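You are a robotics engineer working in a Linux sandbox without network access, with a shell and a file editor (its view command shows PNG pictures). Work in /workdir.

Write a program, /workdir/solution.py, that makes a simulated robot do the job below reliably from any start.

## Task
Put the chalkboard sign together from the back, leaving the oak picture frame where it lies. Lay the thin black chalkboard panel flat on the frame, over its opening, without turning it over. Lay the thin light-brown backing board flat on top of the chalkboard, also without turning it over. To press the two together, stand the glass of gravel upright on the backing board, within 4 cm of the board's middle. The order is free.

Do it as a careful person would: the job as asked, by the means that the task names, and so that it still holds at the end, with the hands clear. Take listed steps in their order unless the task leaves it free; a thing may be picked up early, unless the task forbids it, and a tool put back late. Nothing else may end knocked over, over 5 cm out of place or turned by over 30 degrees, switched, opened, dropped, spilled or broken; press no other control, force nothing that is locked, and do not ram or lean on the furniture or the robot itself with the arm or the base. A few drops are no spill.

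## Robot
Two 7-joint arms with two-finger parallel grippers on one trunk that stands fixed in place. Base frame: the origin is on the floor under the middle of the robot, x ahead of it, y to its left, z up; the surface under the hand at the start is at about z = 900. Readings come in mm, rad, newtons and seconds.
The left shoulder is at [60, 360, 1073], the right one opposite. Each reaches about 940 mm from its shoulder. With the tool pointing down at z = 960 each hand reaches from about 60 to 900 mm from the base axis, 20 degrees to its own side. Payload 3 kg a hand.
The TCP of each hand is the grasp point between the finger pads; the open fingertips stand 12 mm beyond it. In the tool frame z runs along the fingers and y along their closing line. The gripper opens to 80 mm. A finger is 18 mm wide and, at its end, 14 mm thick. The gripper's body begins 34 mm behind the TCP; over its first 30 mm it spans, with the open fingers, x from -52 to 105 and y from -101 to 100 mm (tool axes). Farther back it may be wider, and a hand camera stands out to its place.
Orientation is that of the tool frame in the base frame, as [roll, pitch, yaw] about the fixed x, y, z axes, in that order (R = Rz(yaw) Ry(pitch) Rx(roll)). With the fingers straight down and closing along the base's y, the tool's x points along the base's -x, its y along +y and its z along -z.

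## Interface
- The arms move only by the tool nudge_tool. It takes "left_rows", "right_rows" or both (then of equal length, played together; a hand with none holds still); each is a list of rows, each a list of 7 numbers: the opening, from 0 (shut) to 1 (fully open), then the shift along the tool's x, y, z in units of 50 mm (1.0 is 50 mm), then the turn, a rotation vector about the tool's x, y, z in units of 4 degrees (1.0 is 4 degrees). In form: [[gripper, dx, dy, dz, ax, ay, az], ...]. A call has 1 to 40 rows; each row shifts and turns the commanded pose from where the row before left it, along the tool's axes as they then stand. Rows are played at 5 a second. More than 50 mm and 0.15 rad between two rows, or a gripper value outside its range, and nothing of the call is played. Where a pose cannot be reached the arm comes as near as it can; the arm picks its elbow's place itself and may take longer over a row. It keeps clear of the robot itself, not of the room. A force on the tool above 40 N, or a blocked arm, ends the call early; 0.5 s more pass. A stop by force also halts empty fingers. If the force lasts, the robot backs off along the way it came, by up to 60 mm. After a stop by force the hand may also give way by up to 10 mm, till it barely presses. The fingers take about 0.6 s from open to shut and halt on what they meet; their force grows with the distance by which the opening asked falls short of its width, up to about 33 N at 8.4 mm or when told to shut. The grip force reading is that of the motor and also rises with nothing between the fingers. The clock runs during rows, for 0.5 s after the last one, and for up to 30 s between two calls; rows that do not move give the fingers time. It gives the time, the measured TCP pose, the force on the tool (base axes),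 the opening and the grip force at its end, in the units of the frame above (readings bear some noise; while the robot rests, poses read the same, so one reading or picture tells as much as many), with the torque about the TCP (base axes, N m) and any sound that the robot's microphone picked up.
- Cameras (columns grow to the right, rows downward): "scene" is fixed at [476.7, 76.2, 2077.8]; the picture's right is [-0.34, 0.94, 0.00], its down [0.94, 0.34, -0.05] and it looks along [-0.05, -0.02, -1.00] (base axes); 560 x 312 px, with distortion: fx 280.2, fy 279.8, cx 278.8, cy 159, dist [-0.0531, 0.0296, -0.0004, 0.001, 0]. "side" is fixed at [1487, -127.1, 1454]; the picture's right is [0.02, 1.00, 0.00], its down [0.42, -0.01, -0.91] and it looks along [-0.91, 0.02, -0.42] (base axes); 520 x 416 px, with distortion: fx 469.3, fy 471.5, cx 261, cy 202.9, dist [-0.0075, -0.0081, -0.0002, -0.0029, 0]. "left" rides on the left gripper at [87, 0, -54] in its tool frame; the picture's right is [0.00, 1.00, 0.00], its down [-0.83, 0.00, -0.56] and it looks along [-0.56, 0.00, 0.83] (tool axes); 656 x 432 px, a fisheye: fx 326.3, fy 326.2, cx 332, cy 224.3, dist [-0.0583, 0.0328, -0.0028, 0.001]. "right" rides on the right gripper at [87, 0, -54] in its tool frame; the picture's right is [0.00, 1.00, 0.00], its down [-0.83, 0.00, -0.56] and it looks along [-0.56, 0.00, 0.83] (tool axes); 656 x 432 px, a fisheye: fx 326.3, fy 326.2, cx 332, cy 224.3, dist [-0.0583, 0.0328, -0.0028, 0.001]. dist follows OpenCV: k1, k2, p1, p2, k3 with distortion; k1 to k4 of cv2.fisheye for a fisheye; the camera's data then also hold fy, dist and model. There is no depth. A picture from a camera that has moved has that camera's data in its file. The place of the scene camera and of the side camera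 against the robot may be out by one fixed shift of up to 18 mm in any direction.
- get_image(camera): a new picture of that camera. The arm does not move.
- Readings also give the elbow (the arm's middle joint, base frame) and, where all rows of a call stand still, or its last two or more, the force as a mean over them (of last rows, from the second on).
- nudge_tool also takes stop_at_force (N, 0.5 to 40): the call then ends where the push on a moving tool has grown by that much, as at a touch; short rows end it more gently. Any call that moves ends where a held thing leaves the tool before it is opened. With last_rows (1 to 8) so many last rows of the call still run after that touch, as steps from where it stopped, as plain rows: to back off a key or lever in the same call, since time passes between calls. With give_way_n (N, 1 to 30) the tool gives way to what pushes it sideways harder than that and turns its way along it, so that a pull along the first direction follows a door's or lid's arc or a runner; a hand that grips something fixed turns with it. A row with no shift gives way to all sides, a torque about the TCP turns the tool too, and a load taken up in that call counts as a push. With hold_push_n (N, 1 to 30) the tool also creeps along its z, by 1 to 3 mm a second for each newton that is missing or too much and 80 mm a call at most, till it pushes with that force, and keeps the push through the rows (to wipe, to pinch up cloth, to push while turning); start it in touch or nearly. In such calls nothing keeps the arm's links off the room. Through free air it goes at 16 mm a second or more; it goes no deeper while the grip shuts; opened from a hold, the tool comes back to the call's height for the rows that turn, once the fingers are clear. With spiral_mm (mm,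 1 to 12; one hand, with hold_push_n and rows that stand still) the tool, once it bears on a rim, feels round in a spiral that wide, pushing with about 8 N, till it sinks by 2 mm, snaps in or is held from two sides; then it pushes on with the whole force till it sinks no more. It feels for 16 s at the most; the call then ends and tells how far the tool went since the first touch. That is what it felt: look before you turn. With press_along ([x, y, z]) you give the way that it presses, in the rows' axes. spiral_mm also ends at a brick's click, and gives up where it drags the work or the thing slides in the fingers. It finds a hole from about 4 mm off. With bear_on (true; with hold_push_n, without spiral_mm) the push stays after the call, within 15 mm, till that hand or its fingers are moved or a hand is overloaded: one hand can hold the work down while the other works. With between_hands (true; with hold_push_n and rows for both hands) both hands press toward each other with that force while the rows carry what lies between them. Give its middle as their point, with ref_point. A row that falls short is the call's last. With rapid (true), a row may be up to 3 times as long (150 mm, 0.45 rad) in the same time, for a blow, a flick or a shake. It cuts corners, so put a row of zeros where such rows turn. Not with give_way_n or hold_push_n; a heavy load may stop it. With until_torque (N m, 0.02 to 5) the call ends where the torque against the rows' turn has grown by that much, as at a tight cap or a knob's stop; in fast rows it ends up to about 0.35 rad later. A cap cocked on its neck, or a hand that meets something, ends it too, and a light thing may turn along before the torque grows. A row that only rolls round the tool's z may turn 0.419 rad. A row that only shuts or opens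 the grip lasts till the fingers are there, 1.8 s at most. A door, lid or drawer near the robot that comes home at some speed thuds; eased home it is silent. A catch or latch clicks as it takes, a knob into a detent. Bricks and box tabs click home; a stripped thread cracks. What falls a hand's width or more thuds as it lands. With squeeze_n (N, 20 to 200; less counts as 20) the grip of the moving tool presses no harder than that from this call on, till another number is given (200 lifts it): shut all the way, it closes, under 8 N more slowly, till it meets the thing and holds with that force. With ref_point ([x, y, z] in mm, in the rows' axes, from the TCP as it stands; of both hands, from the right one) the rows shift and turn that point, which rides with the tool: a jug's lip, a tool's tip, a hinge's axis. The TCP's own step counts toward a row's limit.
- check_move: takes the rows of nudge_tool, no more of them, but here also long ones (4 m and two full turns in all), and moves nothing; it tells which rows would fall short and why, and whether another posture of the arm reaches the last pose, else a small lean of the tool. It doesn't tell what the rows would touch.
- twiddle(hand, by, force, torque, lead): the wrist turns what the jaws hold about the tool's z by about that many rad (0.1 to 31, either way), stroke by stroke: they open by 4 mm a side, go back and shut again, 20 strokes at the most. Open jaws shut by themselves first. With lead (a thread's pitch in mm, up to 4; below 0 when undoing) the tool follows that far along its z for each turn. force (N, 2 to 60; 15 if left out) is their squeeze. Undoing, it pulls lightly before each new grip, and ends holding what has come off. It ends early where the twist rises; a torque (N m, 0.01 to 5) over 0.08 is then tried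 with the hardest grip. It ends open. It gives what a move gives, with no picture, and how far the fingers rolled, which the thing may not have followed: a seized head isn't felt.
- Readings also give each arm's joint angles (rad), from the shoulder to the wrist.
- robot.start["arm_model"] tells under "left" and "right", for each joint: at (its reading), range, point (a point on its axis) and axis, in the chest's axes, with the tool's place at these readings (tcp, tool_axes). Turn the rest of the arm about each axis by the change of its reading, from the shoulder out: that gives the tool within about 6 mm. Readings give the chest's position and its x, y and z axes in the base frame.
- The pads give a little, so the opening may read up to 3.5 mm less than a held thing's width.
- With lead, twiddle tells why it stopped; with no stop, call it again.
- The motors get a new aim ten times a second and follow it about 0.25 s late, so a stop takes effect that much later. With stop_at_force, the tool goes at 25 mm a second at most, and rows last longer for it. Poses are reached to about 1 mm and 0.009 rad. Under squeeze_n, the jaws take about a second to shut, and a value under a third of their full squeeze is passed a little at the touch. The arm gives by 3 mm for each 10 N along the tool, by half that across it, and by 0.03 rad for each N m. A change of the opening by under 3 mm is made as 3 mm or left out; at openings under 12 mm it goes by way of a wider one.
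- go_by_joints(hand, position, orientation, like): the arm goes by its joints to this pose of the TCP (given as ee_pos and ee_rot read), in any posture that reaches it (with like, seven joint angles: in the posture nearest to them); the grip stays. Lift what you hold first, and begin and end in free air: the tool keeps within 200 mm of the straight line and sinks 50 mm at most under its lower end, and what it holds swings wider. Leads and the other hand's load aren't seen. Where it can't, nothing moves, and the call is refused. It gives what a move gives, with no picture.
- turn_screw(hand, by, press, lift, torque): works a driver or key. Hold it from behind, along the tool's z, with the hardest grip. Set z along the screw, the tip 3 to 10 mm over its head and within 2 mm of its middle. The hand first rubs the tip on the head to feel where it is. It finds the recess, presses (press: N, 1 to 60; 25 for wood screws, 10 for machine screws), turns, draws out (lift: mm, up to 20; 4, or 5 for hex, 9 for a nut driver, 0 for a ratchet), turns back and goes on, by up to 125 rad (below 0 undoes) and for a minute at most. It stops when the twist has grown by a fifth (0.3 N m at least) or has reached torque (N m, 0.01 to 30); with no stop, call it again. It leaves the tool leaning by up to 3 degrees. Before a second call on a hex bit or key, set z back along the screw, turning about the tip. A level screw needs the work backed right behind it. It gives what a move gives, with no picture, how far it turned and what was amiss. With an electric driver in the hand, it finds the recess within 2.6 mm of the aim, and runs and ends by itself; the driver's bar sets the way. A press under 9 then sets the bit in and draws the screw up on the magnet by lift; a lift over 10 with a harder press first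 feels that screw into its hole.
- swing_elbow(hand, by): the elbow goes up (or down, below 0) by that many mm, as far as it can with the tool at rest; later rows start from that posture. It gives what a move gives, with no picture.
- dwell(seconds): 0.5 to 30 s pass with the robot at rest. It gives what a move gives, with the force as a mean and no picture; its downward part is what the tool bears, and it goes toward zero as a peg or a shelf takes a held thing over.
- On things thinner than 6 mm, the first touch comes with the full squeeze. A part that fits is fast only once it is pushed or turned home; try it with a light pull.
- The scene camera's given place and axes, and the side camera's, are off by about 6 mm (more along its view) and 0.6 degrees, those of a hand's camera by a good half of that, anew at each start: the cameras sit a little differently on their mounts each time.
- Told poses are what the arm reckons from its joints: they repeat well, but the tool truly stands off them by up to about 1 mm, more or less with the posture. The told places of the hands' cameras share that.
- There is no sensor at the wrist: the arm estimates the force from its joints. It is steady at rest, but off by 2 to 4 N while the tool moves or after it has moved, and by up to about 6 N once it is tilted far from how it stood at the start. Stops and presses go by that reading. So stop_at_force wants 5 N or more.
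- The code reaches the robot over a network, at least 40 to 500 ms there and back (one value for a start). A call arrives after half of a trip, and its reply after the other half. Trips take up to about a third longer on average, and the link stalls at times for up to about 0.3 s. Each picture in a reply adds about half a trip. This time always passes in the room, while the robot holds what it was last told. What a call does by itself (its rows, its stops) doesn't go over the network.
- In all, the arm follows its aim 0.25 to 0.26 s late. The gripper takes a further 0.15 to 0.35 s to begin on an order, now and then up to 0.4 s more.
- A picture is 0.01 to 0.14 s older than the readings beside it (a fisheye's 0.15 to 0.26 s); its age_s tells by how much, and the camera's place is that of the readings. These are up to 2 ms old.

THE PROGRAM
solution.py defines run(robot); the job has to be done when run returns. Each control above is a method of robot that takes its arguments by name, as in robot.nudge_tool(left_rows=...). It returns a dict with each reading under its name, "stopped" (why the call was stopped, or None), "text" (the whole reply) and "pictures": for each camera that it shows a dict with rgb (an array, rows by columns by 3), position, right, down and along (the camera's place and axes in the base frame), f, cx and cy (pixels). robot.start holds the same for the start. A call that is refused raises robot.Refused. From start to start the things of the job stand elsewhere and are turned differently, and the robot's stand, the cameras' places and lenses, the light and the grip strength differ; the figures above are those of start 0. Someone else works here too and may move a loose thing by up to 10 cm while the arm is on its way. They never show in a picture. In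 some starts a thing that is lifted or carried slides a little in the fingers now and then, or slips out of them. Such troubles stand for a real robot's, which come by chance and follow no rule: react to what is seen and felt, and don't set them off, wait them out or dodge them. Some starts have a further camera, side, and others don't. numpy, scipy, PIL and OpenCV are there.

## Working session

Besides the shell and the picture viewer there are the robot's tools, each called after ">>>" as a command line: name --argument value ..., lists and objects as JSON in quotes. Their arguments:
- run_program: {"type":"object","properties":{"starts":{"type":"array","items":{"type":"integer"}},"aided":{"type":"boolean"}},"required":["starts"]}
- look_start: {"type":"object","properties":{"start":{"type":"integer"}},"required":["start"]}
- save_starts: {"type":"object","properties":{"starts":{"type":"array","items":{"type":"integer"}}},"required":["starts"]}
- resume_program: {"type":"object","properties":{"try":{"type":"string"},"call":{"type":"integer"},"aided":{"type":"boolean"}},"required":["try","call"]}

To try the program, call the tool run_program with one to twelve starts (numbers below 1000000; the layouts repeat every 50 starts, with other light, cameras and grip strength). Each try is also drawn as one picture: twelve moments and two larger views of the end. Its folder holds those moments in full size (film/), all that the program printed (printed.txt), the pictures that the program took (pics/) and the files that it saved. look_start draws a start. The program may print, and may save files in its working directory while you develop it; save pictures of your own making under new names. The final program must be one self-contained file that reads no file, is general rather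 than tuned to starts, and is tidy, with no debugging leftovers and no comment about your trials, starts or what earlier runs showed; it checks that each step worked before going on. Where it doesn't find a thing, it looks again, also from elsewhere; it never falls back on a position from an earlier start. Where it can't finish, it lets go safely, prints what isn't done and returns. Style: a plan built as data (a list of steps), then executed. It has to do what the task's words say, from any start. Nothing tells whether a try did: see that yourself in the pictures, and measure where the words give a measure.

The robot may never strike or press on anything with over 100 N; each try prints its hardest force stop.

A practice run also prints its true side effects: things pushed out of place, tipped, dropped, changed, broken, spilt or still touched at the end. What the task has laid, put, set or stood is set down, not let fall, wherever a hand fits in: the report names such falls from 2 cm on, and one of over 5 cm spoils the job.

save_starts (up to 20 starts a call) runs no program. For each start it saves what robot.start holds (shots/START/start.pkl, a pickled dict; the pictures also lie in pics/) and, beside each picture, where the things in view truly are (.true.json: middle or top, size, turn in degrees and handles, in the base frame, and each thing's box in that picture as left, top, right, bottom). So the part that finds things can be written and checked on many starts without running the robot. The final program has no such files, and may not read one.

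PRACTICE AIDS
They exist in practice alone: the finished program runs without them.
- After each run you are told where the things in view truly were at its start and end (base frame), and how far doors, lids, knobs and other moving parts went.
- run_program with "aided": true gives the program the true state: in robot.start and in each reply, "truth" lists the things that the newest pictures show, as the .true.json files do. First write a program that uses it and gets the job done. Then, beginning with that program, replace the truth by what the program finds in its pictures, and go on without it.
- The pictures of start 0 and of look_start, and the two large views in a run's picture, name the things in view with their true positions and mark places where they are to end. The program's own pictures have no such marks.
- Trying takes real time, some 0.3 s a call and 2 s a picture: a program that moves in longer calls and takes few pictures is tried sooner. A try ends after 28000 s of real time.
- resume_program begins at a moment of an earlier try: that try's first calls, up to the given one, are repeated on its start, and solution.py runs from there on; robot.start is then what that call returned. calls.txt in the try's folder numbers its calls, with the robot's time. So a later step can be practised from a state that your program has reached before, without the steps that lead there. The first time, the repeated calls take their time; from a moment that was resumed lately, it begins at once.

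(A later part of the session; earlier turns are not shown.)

```bash
cd /workdir; cat src/c_robot.py src/d_plan.py
```

```text
# ---------------------------------------------------------------- the robot

CAMERA_PLACE = np.array([87.0, 0.0, -54.0])
CAMERA_SIGHT = np.array([-0.41, 0.0, 0.91])        # middle of what the fingers leave in view
SHOULDER = np.array([60.0, 360.0, 1073.0])
ELBOW_Z = 1365.0                                   # with the elbow this high the wrist is at its freest
WRIST = 210.0                                      # behind the TCP

# Balls (x, y, z, radius) in the tool frame that fill the gripper's body, its camera and the wrist.
HAND_BALLS = np.array(
    [(x, y, z, 10) for x, y, z in product(np.linspace(-42, 42, 4), np.linspace(-91, 91, 7), (-44, -72, -100))]
    + [(x, y, z, 20) for x, y, z in product((60, 85), (-20, 20), (-54, -85))]
    + [(0, 0, z, 52) for z in (-120, -160, -205, -240)] + [(x, 0, -130, 35) for x in (-45, 45)])


def mirrored(hand, x, y, z):
    return np.array([x, SIDE[hand] * y, z], float)


def pointing(azimuth, pitch):
    """Tool axes with the fingers closing level, `pitch` below the horizon, the camera underneath."""
    return axes_from(heading(azimuth) * np.cos(pitch) - UP * np.sin(pitch), heading(azimuth + np.pi / 2))


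def level_hand(hand, point, direction):
    """The tool lying on its side, one finger above the other."""
    return Pose(np.asarray(point, float), axes_from(direction, -SIDE[hand] * UP))


def eye(place, target, yaw=0.0):
    """The tool's pose that puts its camera at a place, looking at a target."""
    R = axes_from(target - place, heading(yaw + np.pi / 2)) @ axes_from(CAMERA_SIGHT, np.array([0, 1, 0])).T
    return Pose(place - R @ CAMERA_PLACE, R)


class Arm:
    """Foresees the postures that an arm takes along a way."""

    def __init__(self, model, chest, side):
        self.side = side
        self.home = np.array(model['at'])
        self.low, self.high = np.array(model['range']).T
        self.points = np.array(model['point']) + chest
        self.axes = np.array([unit(axis) for axis in model['axis']])
        self.crosses = np.array([np.cross(np.eye(3), axis) for axis in self.axes])
        self.tool = Pose(np.array(model['tcp']) + chest,
                         Rotation.from_matrix(np.array(model['tool_axes']).T).as_matrix())

    def forward(self, angles):
        """The tool's pose, and a point and the direction of each joint's axis."""
        change = (angles - self.home)[:, None, None]
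        turns = np.eye(3) + np.sin(change) * self.crosses + (1 - np.cos(change)) * (self.crosses @ self.crosses)
        R, shift, points, axes = np.eye(3), np.zeros(3), np.empty((7, 3)), np.empty((7, 3))
        for j in range(7):
            points[j], axes[j] = R @ self.points[j] + shift, R @ self.axes[j]
            R = R @ turns[j]
            shift = points[j] - R @ self.points[j]
        return Pose(shift, R) @ self.tool, points, axes

    @staticmethod
    def jacobian(tool, points, axes):
        return np.hstack([np.cross(axes, tool.p - points) / 300, axes])

    def follow(self, angles, poses):
        """The posture at each pose in turn, or None if one is out of reach."""
        postures = []
        for goal in poses:
            for _ in range(12):
                tool, points, axes = self.forward(angles)
                error = np.append((goal.p - tool.p) / 300, Rotation.from_matrix(goal.R @ tool.R.T).as_rotvec())
                if np.linalg.norm(error) < 0.003:
                    break
                jacobian = self.jacobian(tool, points, axes)
                angles = angles + jacobian @ np.linalg.solve(jacobian.T @ jacobian + 4e-4 * np.eye(6), error)
                angles = angles.clip(self.low + 0.06, self.high - 0.06)
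            else:
                return None
            postures.append(angles)
        return postures

    def elbow_height(self, angles):
        return self.forward(angles)[1][3, 2]

    def with_elbow_raised(self, angles):
        """The posture after the elbow has swung up, the tool at rest."""
        tool = self.forward(angles)[0]
        while self.elbow_height(angles) < ELBOW_Z - 5:
            free = np.linalg.svd(self.jacobian(*self.forward(angles)))[0][:, -1] * 0.05
            swung = self.follow(max(angles + free, angles - free, key=self.elbow_height), [tool])
            if not swung or self.elbow_height(swung[0]) < self.elbow_height(angles) + 0.7:
                break
            angles = swung[0]
        return angles

    def posture_for(self, *way):
        """The posture at the end of a way from the arm's starting pose, or None."""
        postures = self.follow(self.home, steps_between(self.tool, way, 60, 0.3))
        return postures and postures[-1]

    def balls(self, angles):
        """Balls (x, y, z, radius) that fill the arm from its shoulder, the first four, to the gripper's body."""
        tool, points, axes = self.forward(angles)
        wrist, back, inward = points[4], self.side * axes[4], -self.side * axes[5]
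        links = ([(*(points[1] + offset * axes[1] - sink * UP), 60)
                  for offset, sink in ((-80, 0), (80, 0), (-35, 70), (35, 70))]
                 + [(*(points[1] + share * (points[2] - points[1])), 68) for share in (0.5, 0.85)]
                 + [(*(points[3] + offset * axes[3]), 66) for offset in (-50, 50)]
                 + [(*(wrist + offset * back), 60) for offset in (250, 320, 384)]
                 + [(*(wrist + offset * back + 75 * inward), 52) for offset in (0, 60, 120, 180)]
                 + [(*(wrist + offset * inward), 54) for offset in (-30, 20)])
        return np.vstack([links, np.column_stack([tool.place(HAND_BALLS[:, :3]), HAND_BALLS[:, 3]])])


class Rig:
    """The robot's controls in terms of poses."""

    def __init__(self, robot):
        self.robot = robot
        self.reply = robot.start
        chest = np.array(robot.start['chest position'])
        self.arms = {hand: Arm(robot.start['arm_model'][hand], chest, side) for hand, side in SIDE.items()}
        self.opening = {hand: 1.0 for hand in SIDE}

    def pose(self, hand):
        return Pose(np.array(self.reply[hand + '_ee_pos'], float),
                    Rotation.from_euler('xyz', self.reply[hand + '_ee_rot']).as_matrix())

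    def angles(self, hand):
        return np.array(self.reply[hand + '_joint angles'], float)

    def width(self, hand):
        return self.reply[hand + '_gripper_width']

    def holds(self, hand):
        """Whether the shut fingers, given time to settle, press on something."""
        self.reply = self.robot.dwell(seconds=1.5)
        return self.width(hand) > 0.8 and self.reply[hand + '_finger_force'] > 5

    def picture(self, hand):
        self.reply = self.robot.dwell(seconds=0.5)
        return self.robot.get_image(camera=hand)['pictures'][hand]

    def rests(self, hand, count):
        return [[self.opening[hand]] + [0] * 6] * count

    def rows(self, hand, way, step, angle):
        poses = [self.pose(hand)] + steps_between(self.pose(hand), way, step, angle)
        moves = [before.inverse() @ after for before, after in zip(poses, poses[1:])]
        return [[self.opening[hand], *(move.p / 50), *(Rotation.from_matrix(move.R).as_rotvec() / rad(4))]
                for move in moves]

    def play(self, rows, **options):
        """Plays each hand's rows and tells why they were stopped, if they were."""
        count = max(map(len, rows.values()))
        for first in range(0, count, 40):
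            batch = {}
            for hand, own in rows.items():
                padded = own + self.rests(hand, count - len(own))
                batch[hand + '_rows'] = np.array(padded[first:first + 40], float).tolist()
            self.reply = self.robot.nudge_tool(**batch, **options)
            if self.reply['stopped']:
                return self.reply['stopped']
        return None

    def move(self, hand, way, step=40, angle=0.11, **options):
        """Moves along the way, which has to be free."""
        self.move_all({hand: way}, step, angle, **options)

    def move_all(self, ways, step=40, angle=0.11, **options):
        stopped = self.play({hand: self.rows(hand, way, step, angle) for hand, way in ways.items()}, **options)
        if stopped:
            raise Setback(f'a move was stopped: {stopped}')
        for hand, way in ways.items():
            if np.linalg.norm(self.pose(hand).p - way[-1].p) > 12:
                raise Setback(f'the {hand} hand fell short of its aim')

    def feel(self, hand, goal, step=3, force=5):
        """Creeps toward the goal and tells whether something was touched on the way."""
        return bool(self.play({hand: self.rows(hand, [goal], step, 0.05)}, stop_at_force=force))

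    def set_fingers(self, hand, opening, rows=1, **options):
        shares = np.linspace(self.opening[hand], opening, rows + 1)[1:]
        self.opening[hand] = opening
        self.play({hand: [[share] + [0] * 6 for share in [*shares, opening, opening, opening]]}, **options)

    def raise_elbow(self, hand):
        missing = ELBOW_Z - self.reply[hand + '_elbow'][2]
        if missing > 10:
            self.reply = self.robot.swing_elbow(hand=hand, by=missing)

# ---------------------------------------------------------------- planning

CARRY_Z = 1060.0            # a level hand's body clears the frame from here
GRIP_DEPTH = 12.0           # of the TCP inside a panel's edge
STAND_OFF = 50.0            # from where a level hand comes to its grip
PINCH_OPENING = 0.4
LAY_RISE = 85.0             # of a panel's held edge when its far edge comes down
HOVER = 22.0
RESTING_Z = {'chalkboard': LEDGE_Z + PANEL_THICK, 'backing board': LEDGE_Z + 2 * PANEL_THICK}
STRAIGHT_DOWN = pointing(0, np.pi / 2)
CARRY_CIRCLES = ((350, CARRY_Z), (325, CARRY_Z), (400, CARRY_Z), (450, CARRY_Z), (350, 1150), (420, 1150))
CARRY_STATIONS = ([(40, 80)], [(40, 80), (-10, 90)], [(40, 64), (5, 86)], [(45, 55), (15, 72), (-10, 85)],
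                  [(40, 70), (0, 90), (-45, 50)], [(40, 70), (0, 90), (-35, 65), (-60, 25)],
                  [(45, 95), (0, 100), (-35, 85)])
LAYING_GRIPS = ([(0, 0), (-25, -10), (-40, -15)], [(25, 10)], [(40, 15)], [(60, 15)], [(80, 15)], [(100, 15)])

PANEL_POINTS = np.array([(x * PANEL_HALF[0], y * PANEL_HALF[1], 0) for x, y in product(np.linspace(-1, 1, 25), repeat=2)
                         if max(abs(x), abs(y)) == 1 or x % 0.5 == y % 0.5 == 0])
GLASS_POINTS = np.array([GLASS_RADIUS * heading(a) + UP * z for a in rad(np.arange(0, 360, 30)) for z in (0, 50, 100)])


@dataclass
class Edge:
    """A place on a panel's edge at which a level hand takes it."""
    index: int              # which of sides_of()
    offset: float = 0.0     # from the edge's middle, anticlockwise round the panel
    slant: float = 0.0      # of the hand from the edge's normal, anticlockwise

    def of(self, panel):
        return sides_of(panel, PANEL_HALF)[self.index]

    def grip(self, hand, panel):
        normal, direction, distance, _ = self.of(panel)
        point = panel.p + (distance - GRIP_DEPTH) * normal + self.offset * direction
        return level_hand(hand, point + UP * 0.5, -turn(UP, self.slant) @ normal)


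def sides_facing(hand, pose, degrees):
    """A rectangle's sides, first those that face a bearing counted toward the hand's side."""
    return np.argsort([-normal @ heading(SIDE[hand] * rad(degrees)) for normal, *_ in sides_of(pose, PANEL_HALF)])


def pinches():
    """Places all round a panel at which it may be pinched."""
    for index, sign in product(range(4), (1, -1)):
        corner = PANEL_HALF[1 - index % 2] - 15
        for offset, slant in [*product((10, 35, 60, 90), (0, 15, -15)), *product([corner], (0, 15, 30, 45))]:
            yield Edge(index, sign * offset, sign * rad(slant))


def carried_balls(hold, points, radius=1):
    return np.insert(hold.inverse().place(points), 3, radius, axis=1)


def ball_gap(some, others):
    return (cdist(some[:, :3], others[:, :3]) - some[:, 3:] - others[:, 3]).min()


def grip_room(hand, table_edge, x, y, azimuth):
    """Room to spare for a level hand at the table's height: from the table, the shoulder and the arm's limits."""
    cos, sin = np.cos(azimuth), np.sin(azimuth)
    table = table_edge - 9 - x - np.maximum(52 * np.abs(sin) - 34 * cos, 10 * np.abs(sin) + 12 * cos)
    shoulder = np.hypot(x - WRIST * cos - SHOULDER[0], SIDE[hand] * (y - WRIST * sin) - SHOULDER[1]) - 252
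    swing = 58 - np.degrees(np.abs(wrap(azimuth + SIDE[hand] * rad(48))))
    return np.minimum(np.minimum(table, shoulder / 5), swing)


class SlideMap:
    """How far a panel at the table's edge, at each place and turn, has yet to slide till it can be picked up."""
    STEP_COST = np.linalg.norm(np.mgrid[-1:2, -1:2, -1:2], axis=0)
    BARRED = 1e5

    def __init__(self, planner, hand, name, panel, edges):
        self.hand, self.table_edge, self.z = hand, planner.edge, panel.p[2]
        self.x, self.y, self.yaw = np.meshgrid(planner.edge + np.arange(38, 87, 6), SIDE[hand] * np.arange(200, 640, 8),
                                               panel.yaw + rad(np.arange(-72, 73, 3)), indexing='ij')
        table = ground((0, 900), (-900, 900), self.z, 3)
        gaps = np.min([solid.distance(table) + 12 * (key == 'clutter') for key, solid in planner.solids.items()
                       if key not in ('table', name)], 0)
        self.gap = np.min([gaps[np.rint(x / 3).astype(int), np.rint(y / 3).astype(int) + 300]
                           for x, y in map(self.placed, PANEL_POINTS)], 0)
        self.pinches = [(edge, self.room(edge)) for edge in pinches()]
        pinch_room = np.max([room for _, room in self.pinches], 0)
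        self.toll = 6 * ramp(self.gap, 22, 0) ** 2 + ramp(pinch_room, 10, 0) + self.BARRED * (np.minimum(self.gap, pinch_room) < 0)
        self.ends = np.array([3 * self.toll + abs(edge.offset) / 10 + 12 * ramp(room, 9, 2) + self.BARRED * (room < 2)
                              for edge, room in zip(edges, map(self.room, edges))])
        self.spread()

    def placed(self, point):
        cos, sin = np.cos(self.yaw), np.sin(self.yaw)
        return self.x + cos * point[0] - sin * point[1], self.y + sin * point[0] + cos * point[1]

    def room(self, edge):
        hold = edge.grip(self.hand, flat(0, 0, 0, 0))
        return grip_room(self.hand, self.table_edge, *self.placed(hold.p), self.yaw + bearing(hold.R[:, 2]))

    def pose(self, cell):
        return flat(self.x[cell], self.y[cell], self.z, self.yaw[cell])

    def nearest(self, panel):
        far = np.hypot(self.x - panel.p[0], self.y - panel.p[1]) + 200 * np.abs(wrap(self.yaw - panel.yaw))
        return np.unravel_index(far.argmin(), far.shape)

    def spread(self):
        self.to_go, before = self.ends.min(0), None
        while not np.array_equal(self.to_go, before):
            before = self.to_go
            self.to_go = np.minimum(before, grey_erosion(before, structure=-self.STEP_COST, mode='nearest') + self.toll)

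    def path(self, cell):
        """The cells from this one to the best end."""
        cells, padded = [cell], np.pad(self.to_go, 1, constant_values=np.inf)
< truncated lines 304-355 >
... return lowering + leaving


class Planner:
    """Knows where things stand and finds ways for the hands among them."""

    def __init__(self, rig):
        self.rig = rig
        self.edge = self.frame = self.glass = None
        self.panels = {}
        self.solids = {f'{hand} column': Block(flat(*mirrored(hand, *SHOULDER), 0), (0, 0), 66) for hand in SIDE}
        self.solids['table'] = Block(flat(1240, 0, TABLE_Z, 0), (1000, 2000), 6)

    def note_table(self, edge):
        self.edge = edge
        self.solids['table'] = Block(flat(edge + 1000, 0, TABLE_Z, 0), (1000, 2000), 7)

    def note_frame(self, frame):
        self.frame = frame
        self.solids['frame'] = Block(frame.raised_to(FRAME_SHOULDER_Z + 4), FRAME_HALF, 4)
        self.solids['rebate'] = Block(frame.raised_to(FRAME_TOP_Z), np.add(PANEL_HALF, 14), 3)

    def note_panel(self, name, pose):
        self.panels[name] = pose
        self.solids[name] = Block(pose, PANEL_HALF, 4)

    def note_glass(self, foot):
        self.glass = foot
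        self.solids['glass'] = Block(flat(*foot[:2], foot[2] + GLASS_HEIGHT - 6, 0), (24, 24), 22)

    def note_obstacles(self, glue_gun, clutter):
        self.solids['glue gun'] = Cloud(glue_gun, 18)
        self.solids['clutter'] = Cloud(np.vstack([clutter, clutter + UP * 18]), 10)

    def over_frame(self, point):
        return self.solids['rebate'].distance(at_height(point, TABLE_Z)) < 0

    def clear(self, balls, without):
        """Whether balls (step, ball, 4) keep off the solids, or at least come no nearer than they begin."""
        for name, solid in self.solids.items():
            if name not in without:
                gaps = (solid.distance(balls[..., :3]) - balls[..., 3]).min(1)
                if gaps.min() < min(0, gaps[0] - 1):
                    if DEBUG: DEBUG.append(f'{name} {gaps.min():.0f}')
                    return False
        return True

    def slides_clear(self, name, panel, goal):
        """Whether a panel can slide over the table to the goal."""
        points = np.array([pose.place(PANEL_POINTS) for pose in [panel] + steps_between(panel, [goal], 15, 0.08)])
        return self.clear(np.insert(points, 3, 3, axis=-1), ('table', name))

    def walk(self, hand, way, start=None, opening=None, load=None, without=()):
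        """The posture at the end of a way, or None if the way is out of reach or blocked.

        The fingers count if their opening is given; `load` holds balls that fill a carried thing, in tool axes.
        """
        arm, other = self.rig.arms[hand], OTHER[hand]
        start = self.rig.angles(hand) if start is None else start
        poses = [arm.forward(start)[0]]
        poses += steps_between(poses[0], way, 30, 0.14)
        postures = arm.follow(start, poses)
        if postures is None:
            if DEBUG: DEBUG.append('reach')
            return None
        balls = np.array([arm.balls(angles) for angles in postures])
        if opening is not None:
            spread = opening * OPENING / 2
            fingers = [(0, side * (spread + out), z) for side in (-1, 1) for out, z in ((7, 3), (10, -12), (16, -26))]
            balls = np.hstack([balls, [np.insert(pose.place(fingers), 3, 10, axis=1) for pose in poses]])
        if not self.clear(balls, (*without, hand + ' column')):
            return None
        if load is not None:
            carried = np.array([np.column_stack([pose.place(load[:, :3]), load[:, 3]]) for pose in poses])
            if not self.clear(carried, without) or min(map(ball_gap, carried, balls[:, :4])) < 6:
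                if DEBUG: DEBUG.append('load')
                return None
            balls = np.hstack([balls, carried])
        others = self.rig.arms[other].balls(self.rig.angles(other))
        gaps = np.array([ball_gap(step, others) for step in balls])
        if DEBUG and gaps.min() < min(25, gaps[0] - 1): DEBUG.append('other arm')
        return postures[-1] if gaps.min() >= min(25, gaps[0] - 1) else None

    def route(self, hand, goal, opening=1.0):
        """A free way for the empty hand to the goal and the posture there, or (None, None)."""
        here = self.rig.pose(hand)
        high, flank = Pose(mirrored(hand, 440, 400, 1230), STRAIGHT_DOWN), flank_pose(hand)
        for vias, height in product(([], [flank], [high], [flank, high], [high, flank]), (1030, 1150)):
            rise, sink = ([pose.raised_to(height)] if pose.p[2] < height - 5 else [] for pose in (here, goal))
            way = rise + vias + sink + [goal]
            posture = self.walk(hand, way, None, opening)
            if posture is not None:
                return way, posture
        return None, None

    # ---- panels

    def carry_way(self, hand, name, hold, edge, start, room=None):
        """From a lifted panel round the shoulder, over the table if it can be, to where it hovers over the frame.

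        `hold` is the tool's pose on the panel, and `room` what is kept free round the panel, if that is to count.
        There is no way unless the panel can be laid at its end.
        """
        rest = resting_pose(hand, self.frame, edge, name)
        propped = propped_pose(rest, edge) @ hold
        load = None if room is None else carried_balls(hold, PANEL_POINTS, room)
        here = self.rig.arms[hand].forward(start)[0]
        behind = here.backed(WRIST).p[0] < SHOULDER[0] + 50
        lead_in = [(70, 3 - SIDE[hand] * np.degrees(bearing(here.R[:, 2])))] if behind else []
        rounds = [[round_shoulder(hand, radius, *station).raised_to(z) for station in lead_in + stations]
                  for (radius, z), stations in product(CARRY_CIRCLES, CARRY_STATIONS)]

        def risk(poses):
            inside = min((pose @ hold.inverse()).p[0] for pose in poses) - self.edge
            return poses[0].p[2] > CARRY_Z, max(70 - inside, 0) // 20

        for poses in sorted(rounds, key=risk):
            z = poses[0].p[2]
            way = [here.raised_to(z), *poses, Pose(at_height(propped.p, z), (rest @ hold).R), propped.shifted(UP * HOVER)]
            posture = self.walk(hand, way, start, 0, load, (name,))
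            if posture is not None:
                laying = [propped, *release_way(propped, rest, edge)]
                return way if self.walk(hand, laying, posture, without=(name, 'chalkboard')) is not None else None
        return None

    def edges_to_take(self, hand, name, panel):
        """Grips on the edge that will lie on the hand's side of the frame, such as leave room to lay it."""
        arm = self.rig.arms[hand]
        start = arm.with_elbow_raised(arm.posture_for(flank_pose(hand), round_shoulder(hand, 380, 75, 40)))
        for side, choices in product(sides_facing(hand, self.frame, 85)[:2], LAYING_GRIPS):
            index = next(index for index in sides_facing(hand, panel, 135) if index % 2 == side % 2)
            edges = [Edge(index, SIDE[hand] * offset, SIDE[hand] * rad(slant)) for offset, slant in choices]
            edges = [edge for edge in edges
                     if self.carry_way(hand, name, panel.inverse() @ edge.grip(hand, panel), edge, start)]
            if edges:
                return edges
        return []

    def approach(self, hand, name, grip):
        """The way to just before a level grip at the table's edge and the posture in the grip, or (None, None)."""
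        if grip_room(hand, self.edge, *grip.p[:2], bearing(grip.R[:, 2])) < -1:
            return None, None
        way, posture = self.route(hand, grip.backed(STAND_OFF), PINCH_OPENING)
        posture = self.walk(hand, [grip], posture, PINCH_OPENING, without=(name,)) if way else None
        return (None, None) if posture is None else (way, posture)

    def pickup(self, hand, name, panel, edge):
        """The way to just before a grip on the panel and the way to lift it, if it can be carried off from there."""
        arm, grip = self.rig.arms[hand], edge.grip(hand, panel)
        way, gripping = self.approach(hand, name, grip)
        if not way:
            return None
        hold, wrist = panel.inverse() @ grip, grip.backed(WRIST).p
        outward = at_height(wrist - mirrored(hand, *SHOULDER), 0)
        for first in (grip.shifted(UP * 50), grip.turned(wrist, np.cross(grip.R[:, 2], UP), rad(13))):
            lift = [first, grip.raised_to(CARRY_Z).shifted(unit(outward) * max(0, 350 - np.linalg.norm(outward)))]
            lifted = self.walk(hand, lift, gripping, 0, carried_balls(hold, PANEL_POINTS), (name,))
            if lifted is not None and self.carry_way(hand, name, hold, edge, arm.with_elbow_raised(lifted), 1):
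                return way, lift
        return None

    def sound_path(self, hand, name, edges, slides, cell):
        """A path over the map to a place from which the arm can really take the panel, or None."""
        for _ in range(15):
            if slides.to_go[cell] >= slides.BARRED:
                break
            path = slides.path(cell)
            which = slides.ends[(..., *path[-1])].argmin()
            self.solids[name], kept = Block(slides.pose(path[-1]), PANEL_HALF, 4), self.solids[name]
            sound = len(path) > 1 and self.pickup(hand, name, slides.pose(path[-1]), edges[which])
            self.solids[name] = kept
            if sound:
                return path
            slides.strike_out(which, path[-1])
        return None

    def turning(self, hand, name, panel, edges, slides):
        """The way to a pinch on the panel and the panel's poses as that pinch takes it along its path, or None."""
        cell = slides.nearest(panel)
        near = np.linalg.norm(slides.pose(cell).p - panel.p) < 8
        path = self.sound_path(hand, name, edges, slides, cell) if near else None
        if not path:
            return None
        choices = []
        for edge, room in slides.pinches:
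            least = np.minimum.accumulate([room[cell] for cell in path])
            count = (least >= 0).sum()
            if count > 1:
                choices.append((count + min(least[count - 1], 10) / 20, count, edge))
        for _, count, edge in sorted(choices, key=lambda choice: -choice[0])[:12]:
            slide = [slides.pose(cell) for cell in path[1:count]]
            grips = [edge.grip(hand, pose) for pose in (panel, *slide)]
            way, posture = self.approach(hand, name, grips[0])
            if way and self.walk(hand, [*grips, grips[-1].backed(STAND_OFF)], posture, 0.4, without=(name,)) is not None:
                return way, edge, slide
        return None

    def dragging(self, name, panel, slides):
        """Where to drag the panel to: a roomy place from which pinches can take it on even if the drag falls short."""
        spin = np.degrees(np.abs(wrap(slides.yaw - panel.yaw)))
        shift = np.hypot(slides.x - panel.p[0], slides.y - panel.p[1])
        worst = maximum_filter(np.minimum(slides.to_go, 100), (3, 3, 5), mode='nearest')
        cost = worst + 0.4 * spin + shift / 16 + 25 * ramp(slides.gap, 30, 0) + 0.3 * np.abs(slides.x - self.edge - 50)
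        cost[(spin > 10) | (shift + 3 * spin < 12) | (slides.to_go >= slides.BARRED)] = np.inf
        for index in np.argsort(cost, None)[:min(np.isfinite(cost).sum(), 400)]:
            goal = slides.pose(np.unravel_index(index, cost.shape))
            if self.slides_clear(name, panel, goal):
                return goal
        return None

    def rubbing(self, hand, panel, goal, opening):
        """The way to above a place to press on the panel, from where the fingertips can drag it to the goal."""
        spin = wrap(goal.yaw - panel.yaw)
        places = (0,) if self.over_frame(panel.p) else (35, 10, -15, -40)
        for inward, swing, pitch in product(places, (0, 35, -35), (115, 100, 75)):
            R = pointing(SIDE[hand] * rad(swing) - spin, rad(pitch))
            start = Pose(at_height(panel.p + (inward, 0, 0), panel.p[2] + 15), R)
            end = start.turned(start.p, UP, 2 * spin).shifted(goal.p - panel.p)
            if end.p[0] < self.edge + 28:
                continue
            way, posture = self.route(hand, start.shifted(UP * 50), opening)
            if way and self.walk(hand, [start, end, end.shifted(UP * 50)], posture) is not None:
                return way, end
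        return None

    # ---- the glass

    def glass_grips(self, hand):
        """Grips round the glass just under its rim, the steep and straight ones first."""
        straight = bearing(self.glass - mirrored(hand, *SHOULDER))
        options = product((80, 65, 55, 45, 38), (0, 20, -20, 40, -40, 65, -65), (0, np.pi))
        for pitch, swing, roll in sorted(options, key=lambda o: -o[0] + 0.3 * abs(o[1]) + 8 * o[2]):
            short = (90 - pitch) / 7
            depth = min(22, (31 - (GLASS_RADIUS + 1 - short) * np.cos(rad(pitch))) / np.sin(rad(pitch)))
            direction = heading(straight + rad(swing))
            point = self.glass + UP * (GLASS_HEIGHT - max(depth, 10)) - short * direction
            yield Pose(point, pointing(bearing(direction), rad(pitch)) @ turn(UP, roll)), direction

    def glass_way(self, hand, grip, foot, start):
        """Carries the gripped glass low up to the frame, then over it to just above `foot`."""
        hold = flat(*self.glass, 0).inverse() @ grip
        load = carried_balls(hold, GLASS_POINTS)
        straight = wrap(bearing(foot - mirrored(hand, *SHOULDER)) - bearing(grip.R[:, 2]))
        line = self.glass + np.linspace(0, 1, 60)[:, None] * at_height(foot - self.glass, 0)
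        last_low = line[max(0, np.argmax(self.solids['frame'].distance(line) < GLASS_RADIUS + 25) - 1)]
        for swing, stop, rise in product((0, straight / 2, straight), (last_low, self.glass), (18, 45, 90)):
            high = foot[2] + rise
            way = [flat(*self.glass + 18 * UP, 0), flat(*stop + 18 * UP, 0), flat(*stop[:2], high, 0),
                   flat(*foot[:2], high, swing), flat(*foot + 12 * UP, swing)]
            way = [pose @ hold for pose in way]
            posture = self.walk(hand, way, start, None, load, ('glass',))
            if posture is not None and self.walk(hand, [way[-1].backed(90)], posture, without=('glass',)) is not None:
                return way
        return None

    def glass_pickup(self, hand, foot):
        """The way to above the glass, the place just short of it to which the hand sinks, and the grip."""
        for grip, direction in self.glass_grips(hand):
            if np.linalg.norm(grip.backed(WRIST).p - mirrored(hand, *SHOULDER)) > 810:
                continue
            before = grip.shifted(-28 * direction)
            over_rim = max(45, 70 - grip.R[2] @ CAMERA_PLACE)
            way, posture = self.route(hand, before.raised_to(self.glass[2] + GLASS_HEIGHT + over_rim))
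            posture = self.walk(hand, [before, grip], posture, 1, without=('glass',)) if way else None
            if posture is not None and self.glass_way(hand, grip, foot, posture):
                return way, before, grip
        return None
```

```bash
cd /workdir; sed -n 108,172p src/d_plan.py; cat dev/wrap.py; cat dev/ed.py
```

```text
            before = self.to_go
            self.to_go = np.minimum(before, grey_erosion(before, structure=-self.STEP_COST, mode='nearest') + self.toll)

    def path(self, cell):
        """The cells from this one to the best end."""
        cells, padded = [cell], np.pad(self.to_go, 1, constant_values=np.inf)
        while self.to_go[cell] < self.ends[(..., *cell)].min():
            around = padded[tuple(slice(k, k + 3) for k in cell)] + np.where(self.STEP_COST, self.STEP_COST, np.inf)
            cell = tuple(np.add(cell, np.unravel_index(around.argmin(), around.shape)) - 1)
            cells.append(cell)
        return cells

    def strike_out(self, which, cell):
        self.ends[(which, *(slice(max(k - 1, 0), k + 2) for k in cell))] = self.BARRED
        self.spread()


def flank_pose(hand):
    """Halfway between pointing down over the table and lying level beside it."""
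    lean = turn(UP, SIDE[hand] * rad(20)) @ turn((1, 0, 0), -SIDE[hand] * rad(45))
    return Pose(mirrored(hand, 360, 620, 1130), lean @ STRAIGHT_DOWN)


def round_shoulder(hand, radius, place, direction):
    """A level hand with its wrist on a circle round the shoulder; degrees outward from ahead, and inward."""
    wrist = mirrored(hand, *SHOULDER) + radius * heading(SIDE[hand] * rad(place))
    direction = heading(-SIDE[hand] * rad(direction))
    return level_hand(hand, at_height(wrist + WRIST * direction, CARRY_Z), direction)


def resting_pose(hand, frame, edge, name):
    """The panel in the rebate, its held edge on the side that the hand can reach."""
    poses = [flat(*frame.p[:2], RESTING_Z[name], frame.yaw + half_turn) for half_turn in (0, np.pi)]
    return max(poses, key=lambda pose: edge.of(pose)[0] @ heading(SIDE[hand] * rad(110)))


def propped_pose(rest, edge, rise=LAY_RISE):
    """The panel with its far edge on the ledge, just short of the wall, and its held edge raised."""
    normal, direction, distance, _ = edge.of(rest)
    return rest.turned(rest.p - distance * normal, direction, -np.arcsin(rise / 2 / distance)).shifted(1.5 * normal)


def release_way(tool, rest, edge):
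    """From the opened hand on: lowers the held edge on the lower finger, then draws that finger away."""
    normal, direction, distance, _ = edge.of(rest)
    hinge = rest.p - distance * normal + direction * ((tool.p - rest.p) @ direction)

    def finger_at(reach, height, inside, pitch):
        R = turn(direction, np.arcsin(-tool.R[2, 2]) - rad(pitch)) @ tool.R
        lower = -R[:, 1] * np.sign(R[2, 1])
        tip = hinge + normal * reach + UP * (height - PANEL_THICK) + inside * R[:, 2]
        return Pose(tip - OPENING / 2 * lower - FINGERTIP * R[:, 2], R)

    length = 2 * distance
    lowering = [finger_at(np.sqrt(length ** 2 - height ** 2) - 2, height, inside, pitch)
                for height, inside, pitch in ((41, 16, 30), (28, 10, 48))]
    leaving = [finger_at(length + back, height, 0, 48) for back, height in ((-1, 16.5), (6, 13), (20, 18))]
    return lowering + leaving


class Planner:
    """Knows where things stand and finds ways for the hands among them."""

    def __init__(self, rig):
        self.rig = rig

# ---- development wrapper
import time, pickle, traceback, collections
np.set_printoptions(precision=1, suppress=True, linewidth=200)
TRUE = {'chalkboard': 'chalkboard panel', 'backing board': 'backing board', 'frame': 'oak picture frame', 'glass': 'glass of gravel'}
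TRUTH = {}; CLOCK = [0, 0]; SAVED = []; LOG = open('log.txt', 'w')
def log(*a): print('%3d %4.0f' % tuple(CLOCK), *a, file=LOG, flush=True)
class Spy:
    def __init__(s, r): s.r = r; s.start = r.start; s.Refused = r.Refused
    def __getattr__(s, n):
        def call(**k):
            rep = getattr(s.r, n)(**k); CLOCK[0] += 1; CLOCK[1] = rep.get('time', CLOCK[1])
            if n == 'get_image':
                for t in rep.get('truth') or []: TRUTH[t['name']] = t
            if rep.get('stopped') and 'as much as was asked' not in rep['stopped']:
                h = 'left' if 'left_rows' in k else 'right'
                log('  stopped:', rep['stopped'][:150], np.array(rep[h + '_ee_pos']), rep[h + '_contact_force'])
            return rep
        return call
def err(name, pose):
    t = TRUTH.get(TRUE[name])
    if not t: return ''
    return 'err %s %.1f | z %s tilt %s' % ((pose.p - t['centre'])[:2], np.degrees(wrap(pose.yaw - rad(t['yaw']), np.pi)), t['centre'][2], t.get('tilt'))
def hook(cls, n, before=None, after=None):
    f = getattr(cls, n)
    def g(s, *a, **k):
        if before: before(s, *a, **k)
        r = f(s, *a, **k)
        if after: after(s, r, *a, **k)
        return r
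    setattr(cls, n, g)
def last(tag): return next((d for d in DEBUG[::-1] if isinstance(d, tuple) and isinstance(d[0], str) and d[0] == tag), None)
def sup(): return next((''.join(str(min(9, int(x * 10))) for x in d[0]) for d in DEBUG[::-1] if isinstance(d, tuple) and np.shape(d[0]) == (4,)), '')
def fmt(p): return '%s %.1f' % (p.p[:2], np.degrees(p.yaw))
hook(Job, 'search_panel', after=lambda s, r, n, v: log(' panel', fmt(r), err(n, r)))
hook(Job, 'locate_rebate', after=lambda s, r, h: log(' frame', h, fmt(s.planner.frame), sup(), err('frame', s.planner.frame)))
hook(Job, 'locate_glass', after=lambda s, r, h: log(' glass', h, r, '%.2f %.2f' % DEBUG[-1], err('glass', flat(*r, 0))))
hook(Job, 'confirm_panel', after=lambda s, r, n: log(' confirm', last('confirm')[1], sup(), err(n, s.planner.panels[n])))
hook(Job, 'measure_hold', after=lambda s, r, v: log(' hold', r and round(r, 1), sup(), r is not None and err(s.load.name, last('hold')[1]), '|| expected', err(s.load.name, last('hold')[2])[:22]))
hook(Job, 'confirm_glass', after=lambda s, r, h: log(' rim', last('rim')[1:]))
hook(Rig, 'holds', after=lambda s, r, h: log(' holds', r, s.width(h), s.reply[h + '_finger_force']))
hook(Job, 'notice_glass', before=lambda s, v: DEBUG.append(('changed',)), after=lambda s, r, v: len(last('changed')) > 1 and log(' CHANGED', last('changed')))
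hook(Job, 'drag', before=lambda s, n, g: log(' drag to', fmt(g)))
hook(Job, 'turn_panel', before=lambda s, n, w, e, sl: log(' turn to', fmt(sl[-1]), 'by', e.offset, round(np.degrees(e.slant))))
hook(Job, 'pinch', after=lambda s, r, n, w, e: log(' pinched', e.offset, round(np.degrees(e.slant)), s.rig.width(s.hands[n]), s.rig.reply[s.hands[n] + '_finger_force']))
hook(Job, 'touch_down', after=lambda s, r, h, z: log(' touch %.1f w %.1f' % (s.rig.pose(h).p[2] - z, s.rig.width(h)), last('seat') if z > 920 else ''))
hook(Job, 'calibrate', after=lambda s, r, h, *a: log(' mount', h, s.mounts[h].p, np.degrees(Rotation.from_matrix(s.mounts[h].R).as_rotvec())))
hook(Job, 'view', after=lambda s, r, h, p=None: SAVED.append((CLOCK[0] if p is None else -1 - (h == 'left'), h, r.picture, (s.mounts[h].p, s.mounts[h].R), s.casts[h], dict(TRUTH))))
def traced(step):
    f = step.action
    def g(job, thing):
        log(step.words); del DEBUG[1:]
        try: f(job, thing)
        except Exception as e:
            log('SETBACK', e, dict(collections.Counter(d.split()[0] for d in DEBUG[-300:] if isinstance(d, str)))); raise
        if thing == 'table':
            P = job.planner; log(' edge', P.edge, 'glass', P.glass, err('glass', flat(*P.glass, 0)), 'frame', err('frame', P.frame))
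            SAVED.append(('solids', P.solids['glue gun'].tree.data, P.solids['clutter'].tree.data))
        if 'seat' in step.words: log(' seated', last('seat'), err(thing, job.planner.frame))
    step.action = g
for _s in PLAN: traced(_s)
MOST_SETBACKS = 5
_run = run
def run(robot):
    t0 = time.process_time()
    try: _run(Spy(robot))
    finally:
        log('cpu %.0f' % (time.process_time() - t0)); pickle.dump(SAVED, open('views.pkl', 'wb'))
def sub(f,a,b,n=1):
    s=open(f).read(); assert s.count(a)>=1,(f,a); open(f,'w').write(s.replace(a,b) if n==0 else s.replace(a,b,n))
A,V,C,P,J,W=['src/a_head.py','src/b_vision.py','src/c_robot.py','src/d_plan.py','src/e_job.py','dev/wrap.py']
```

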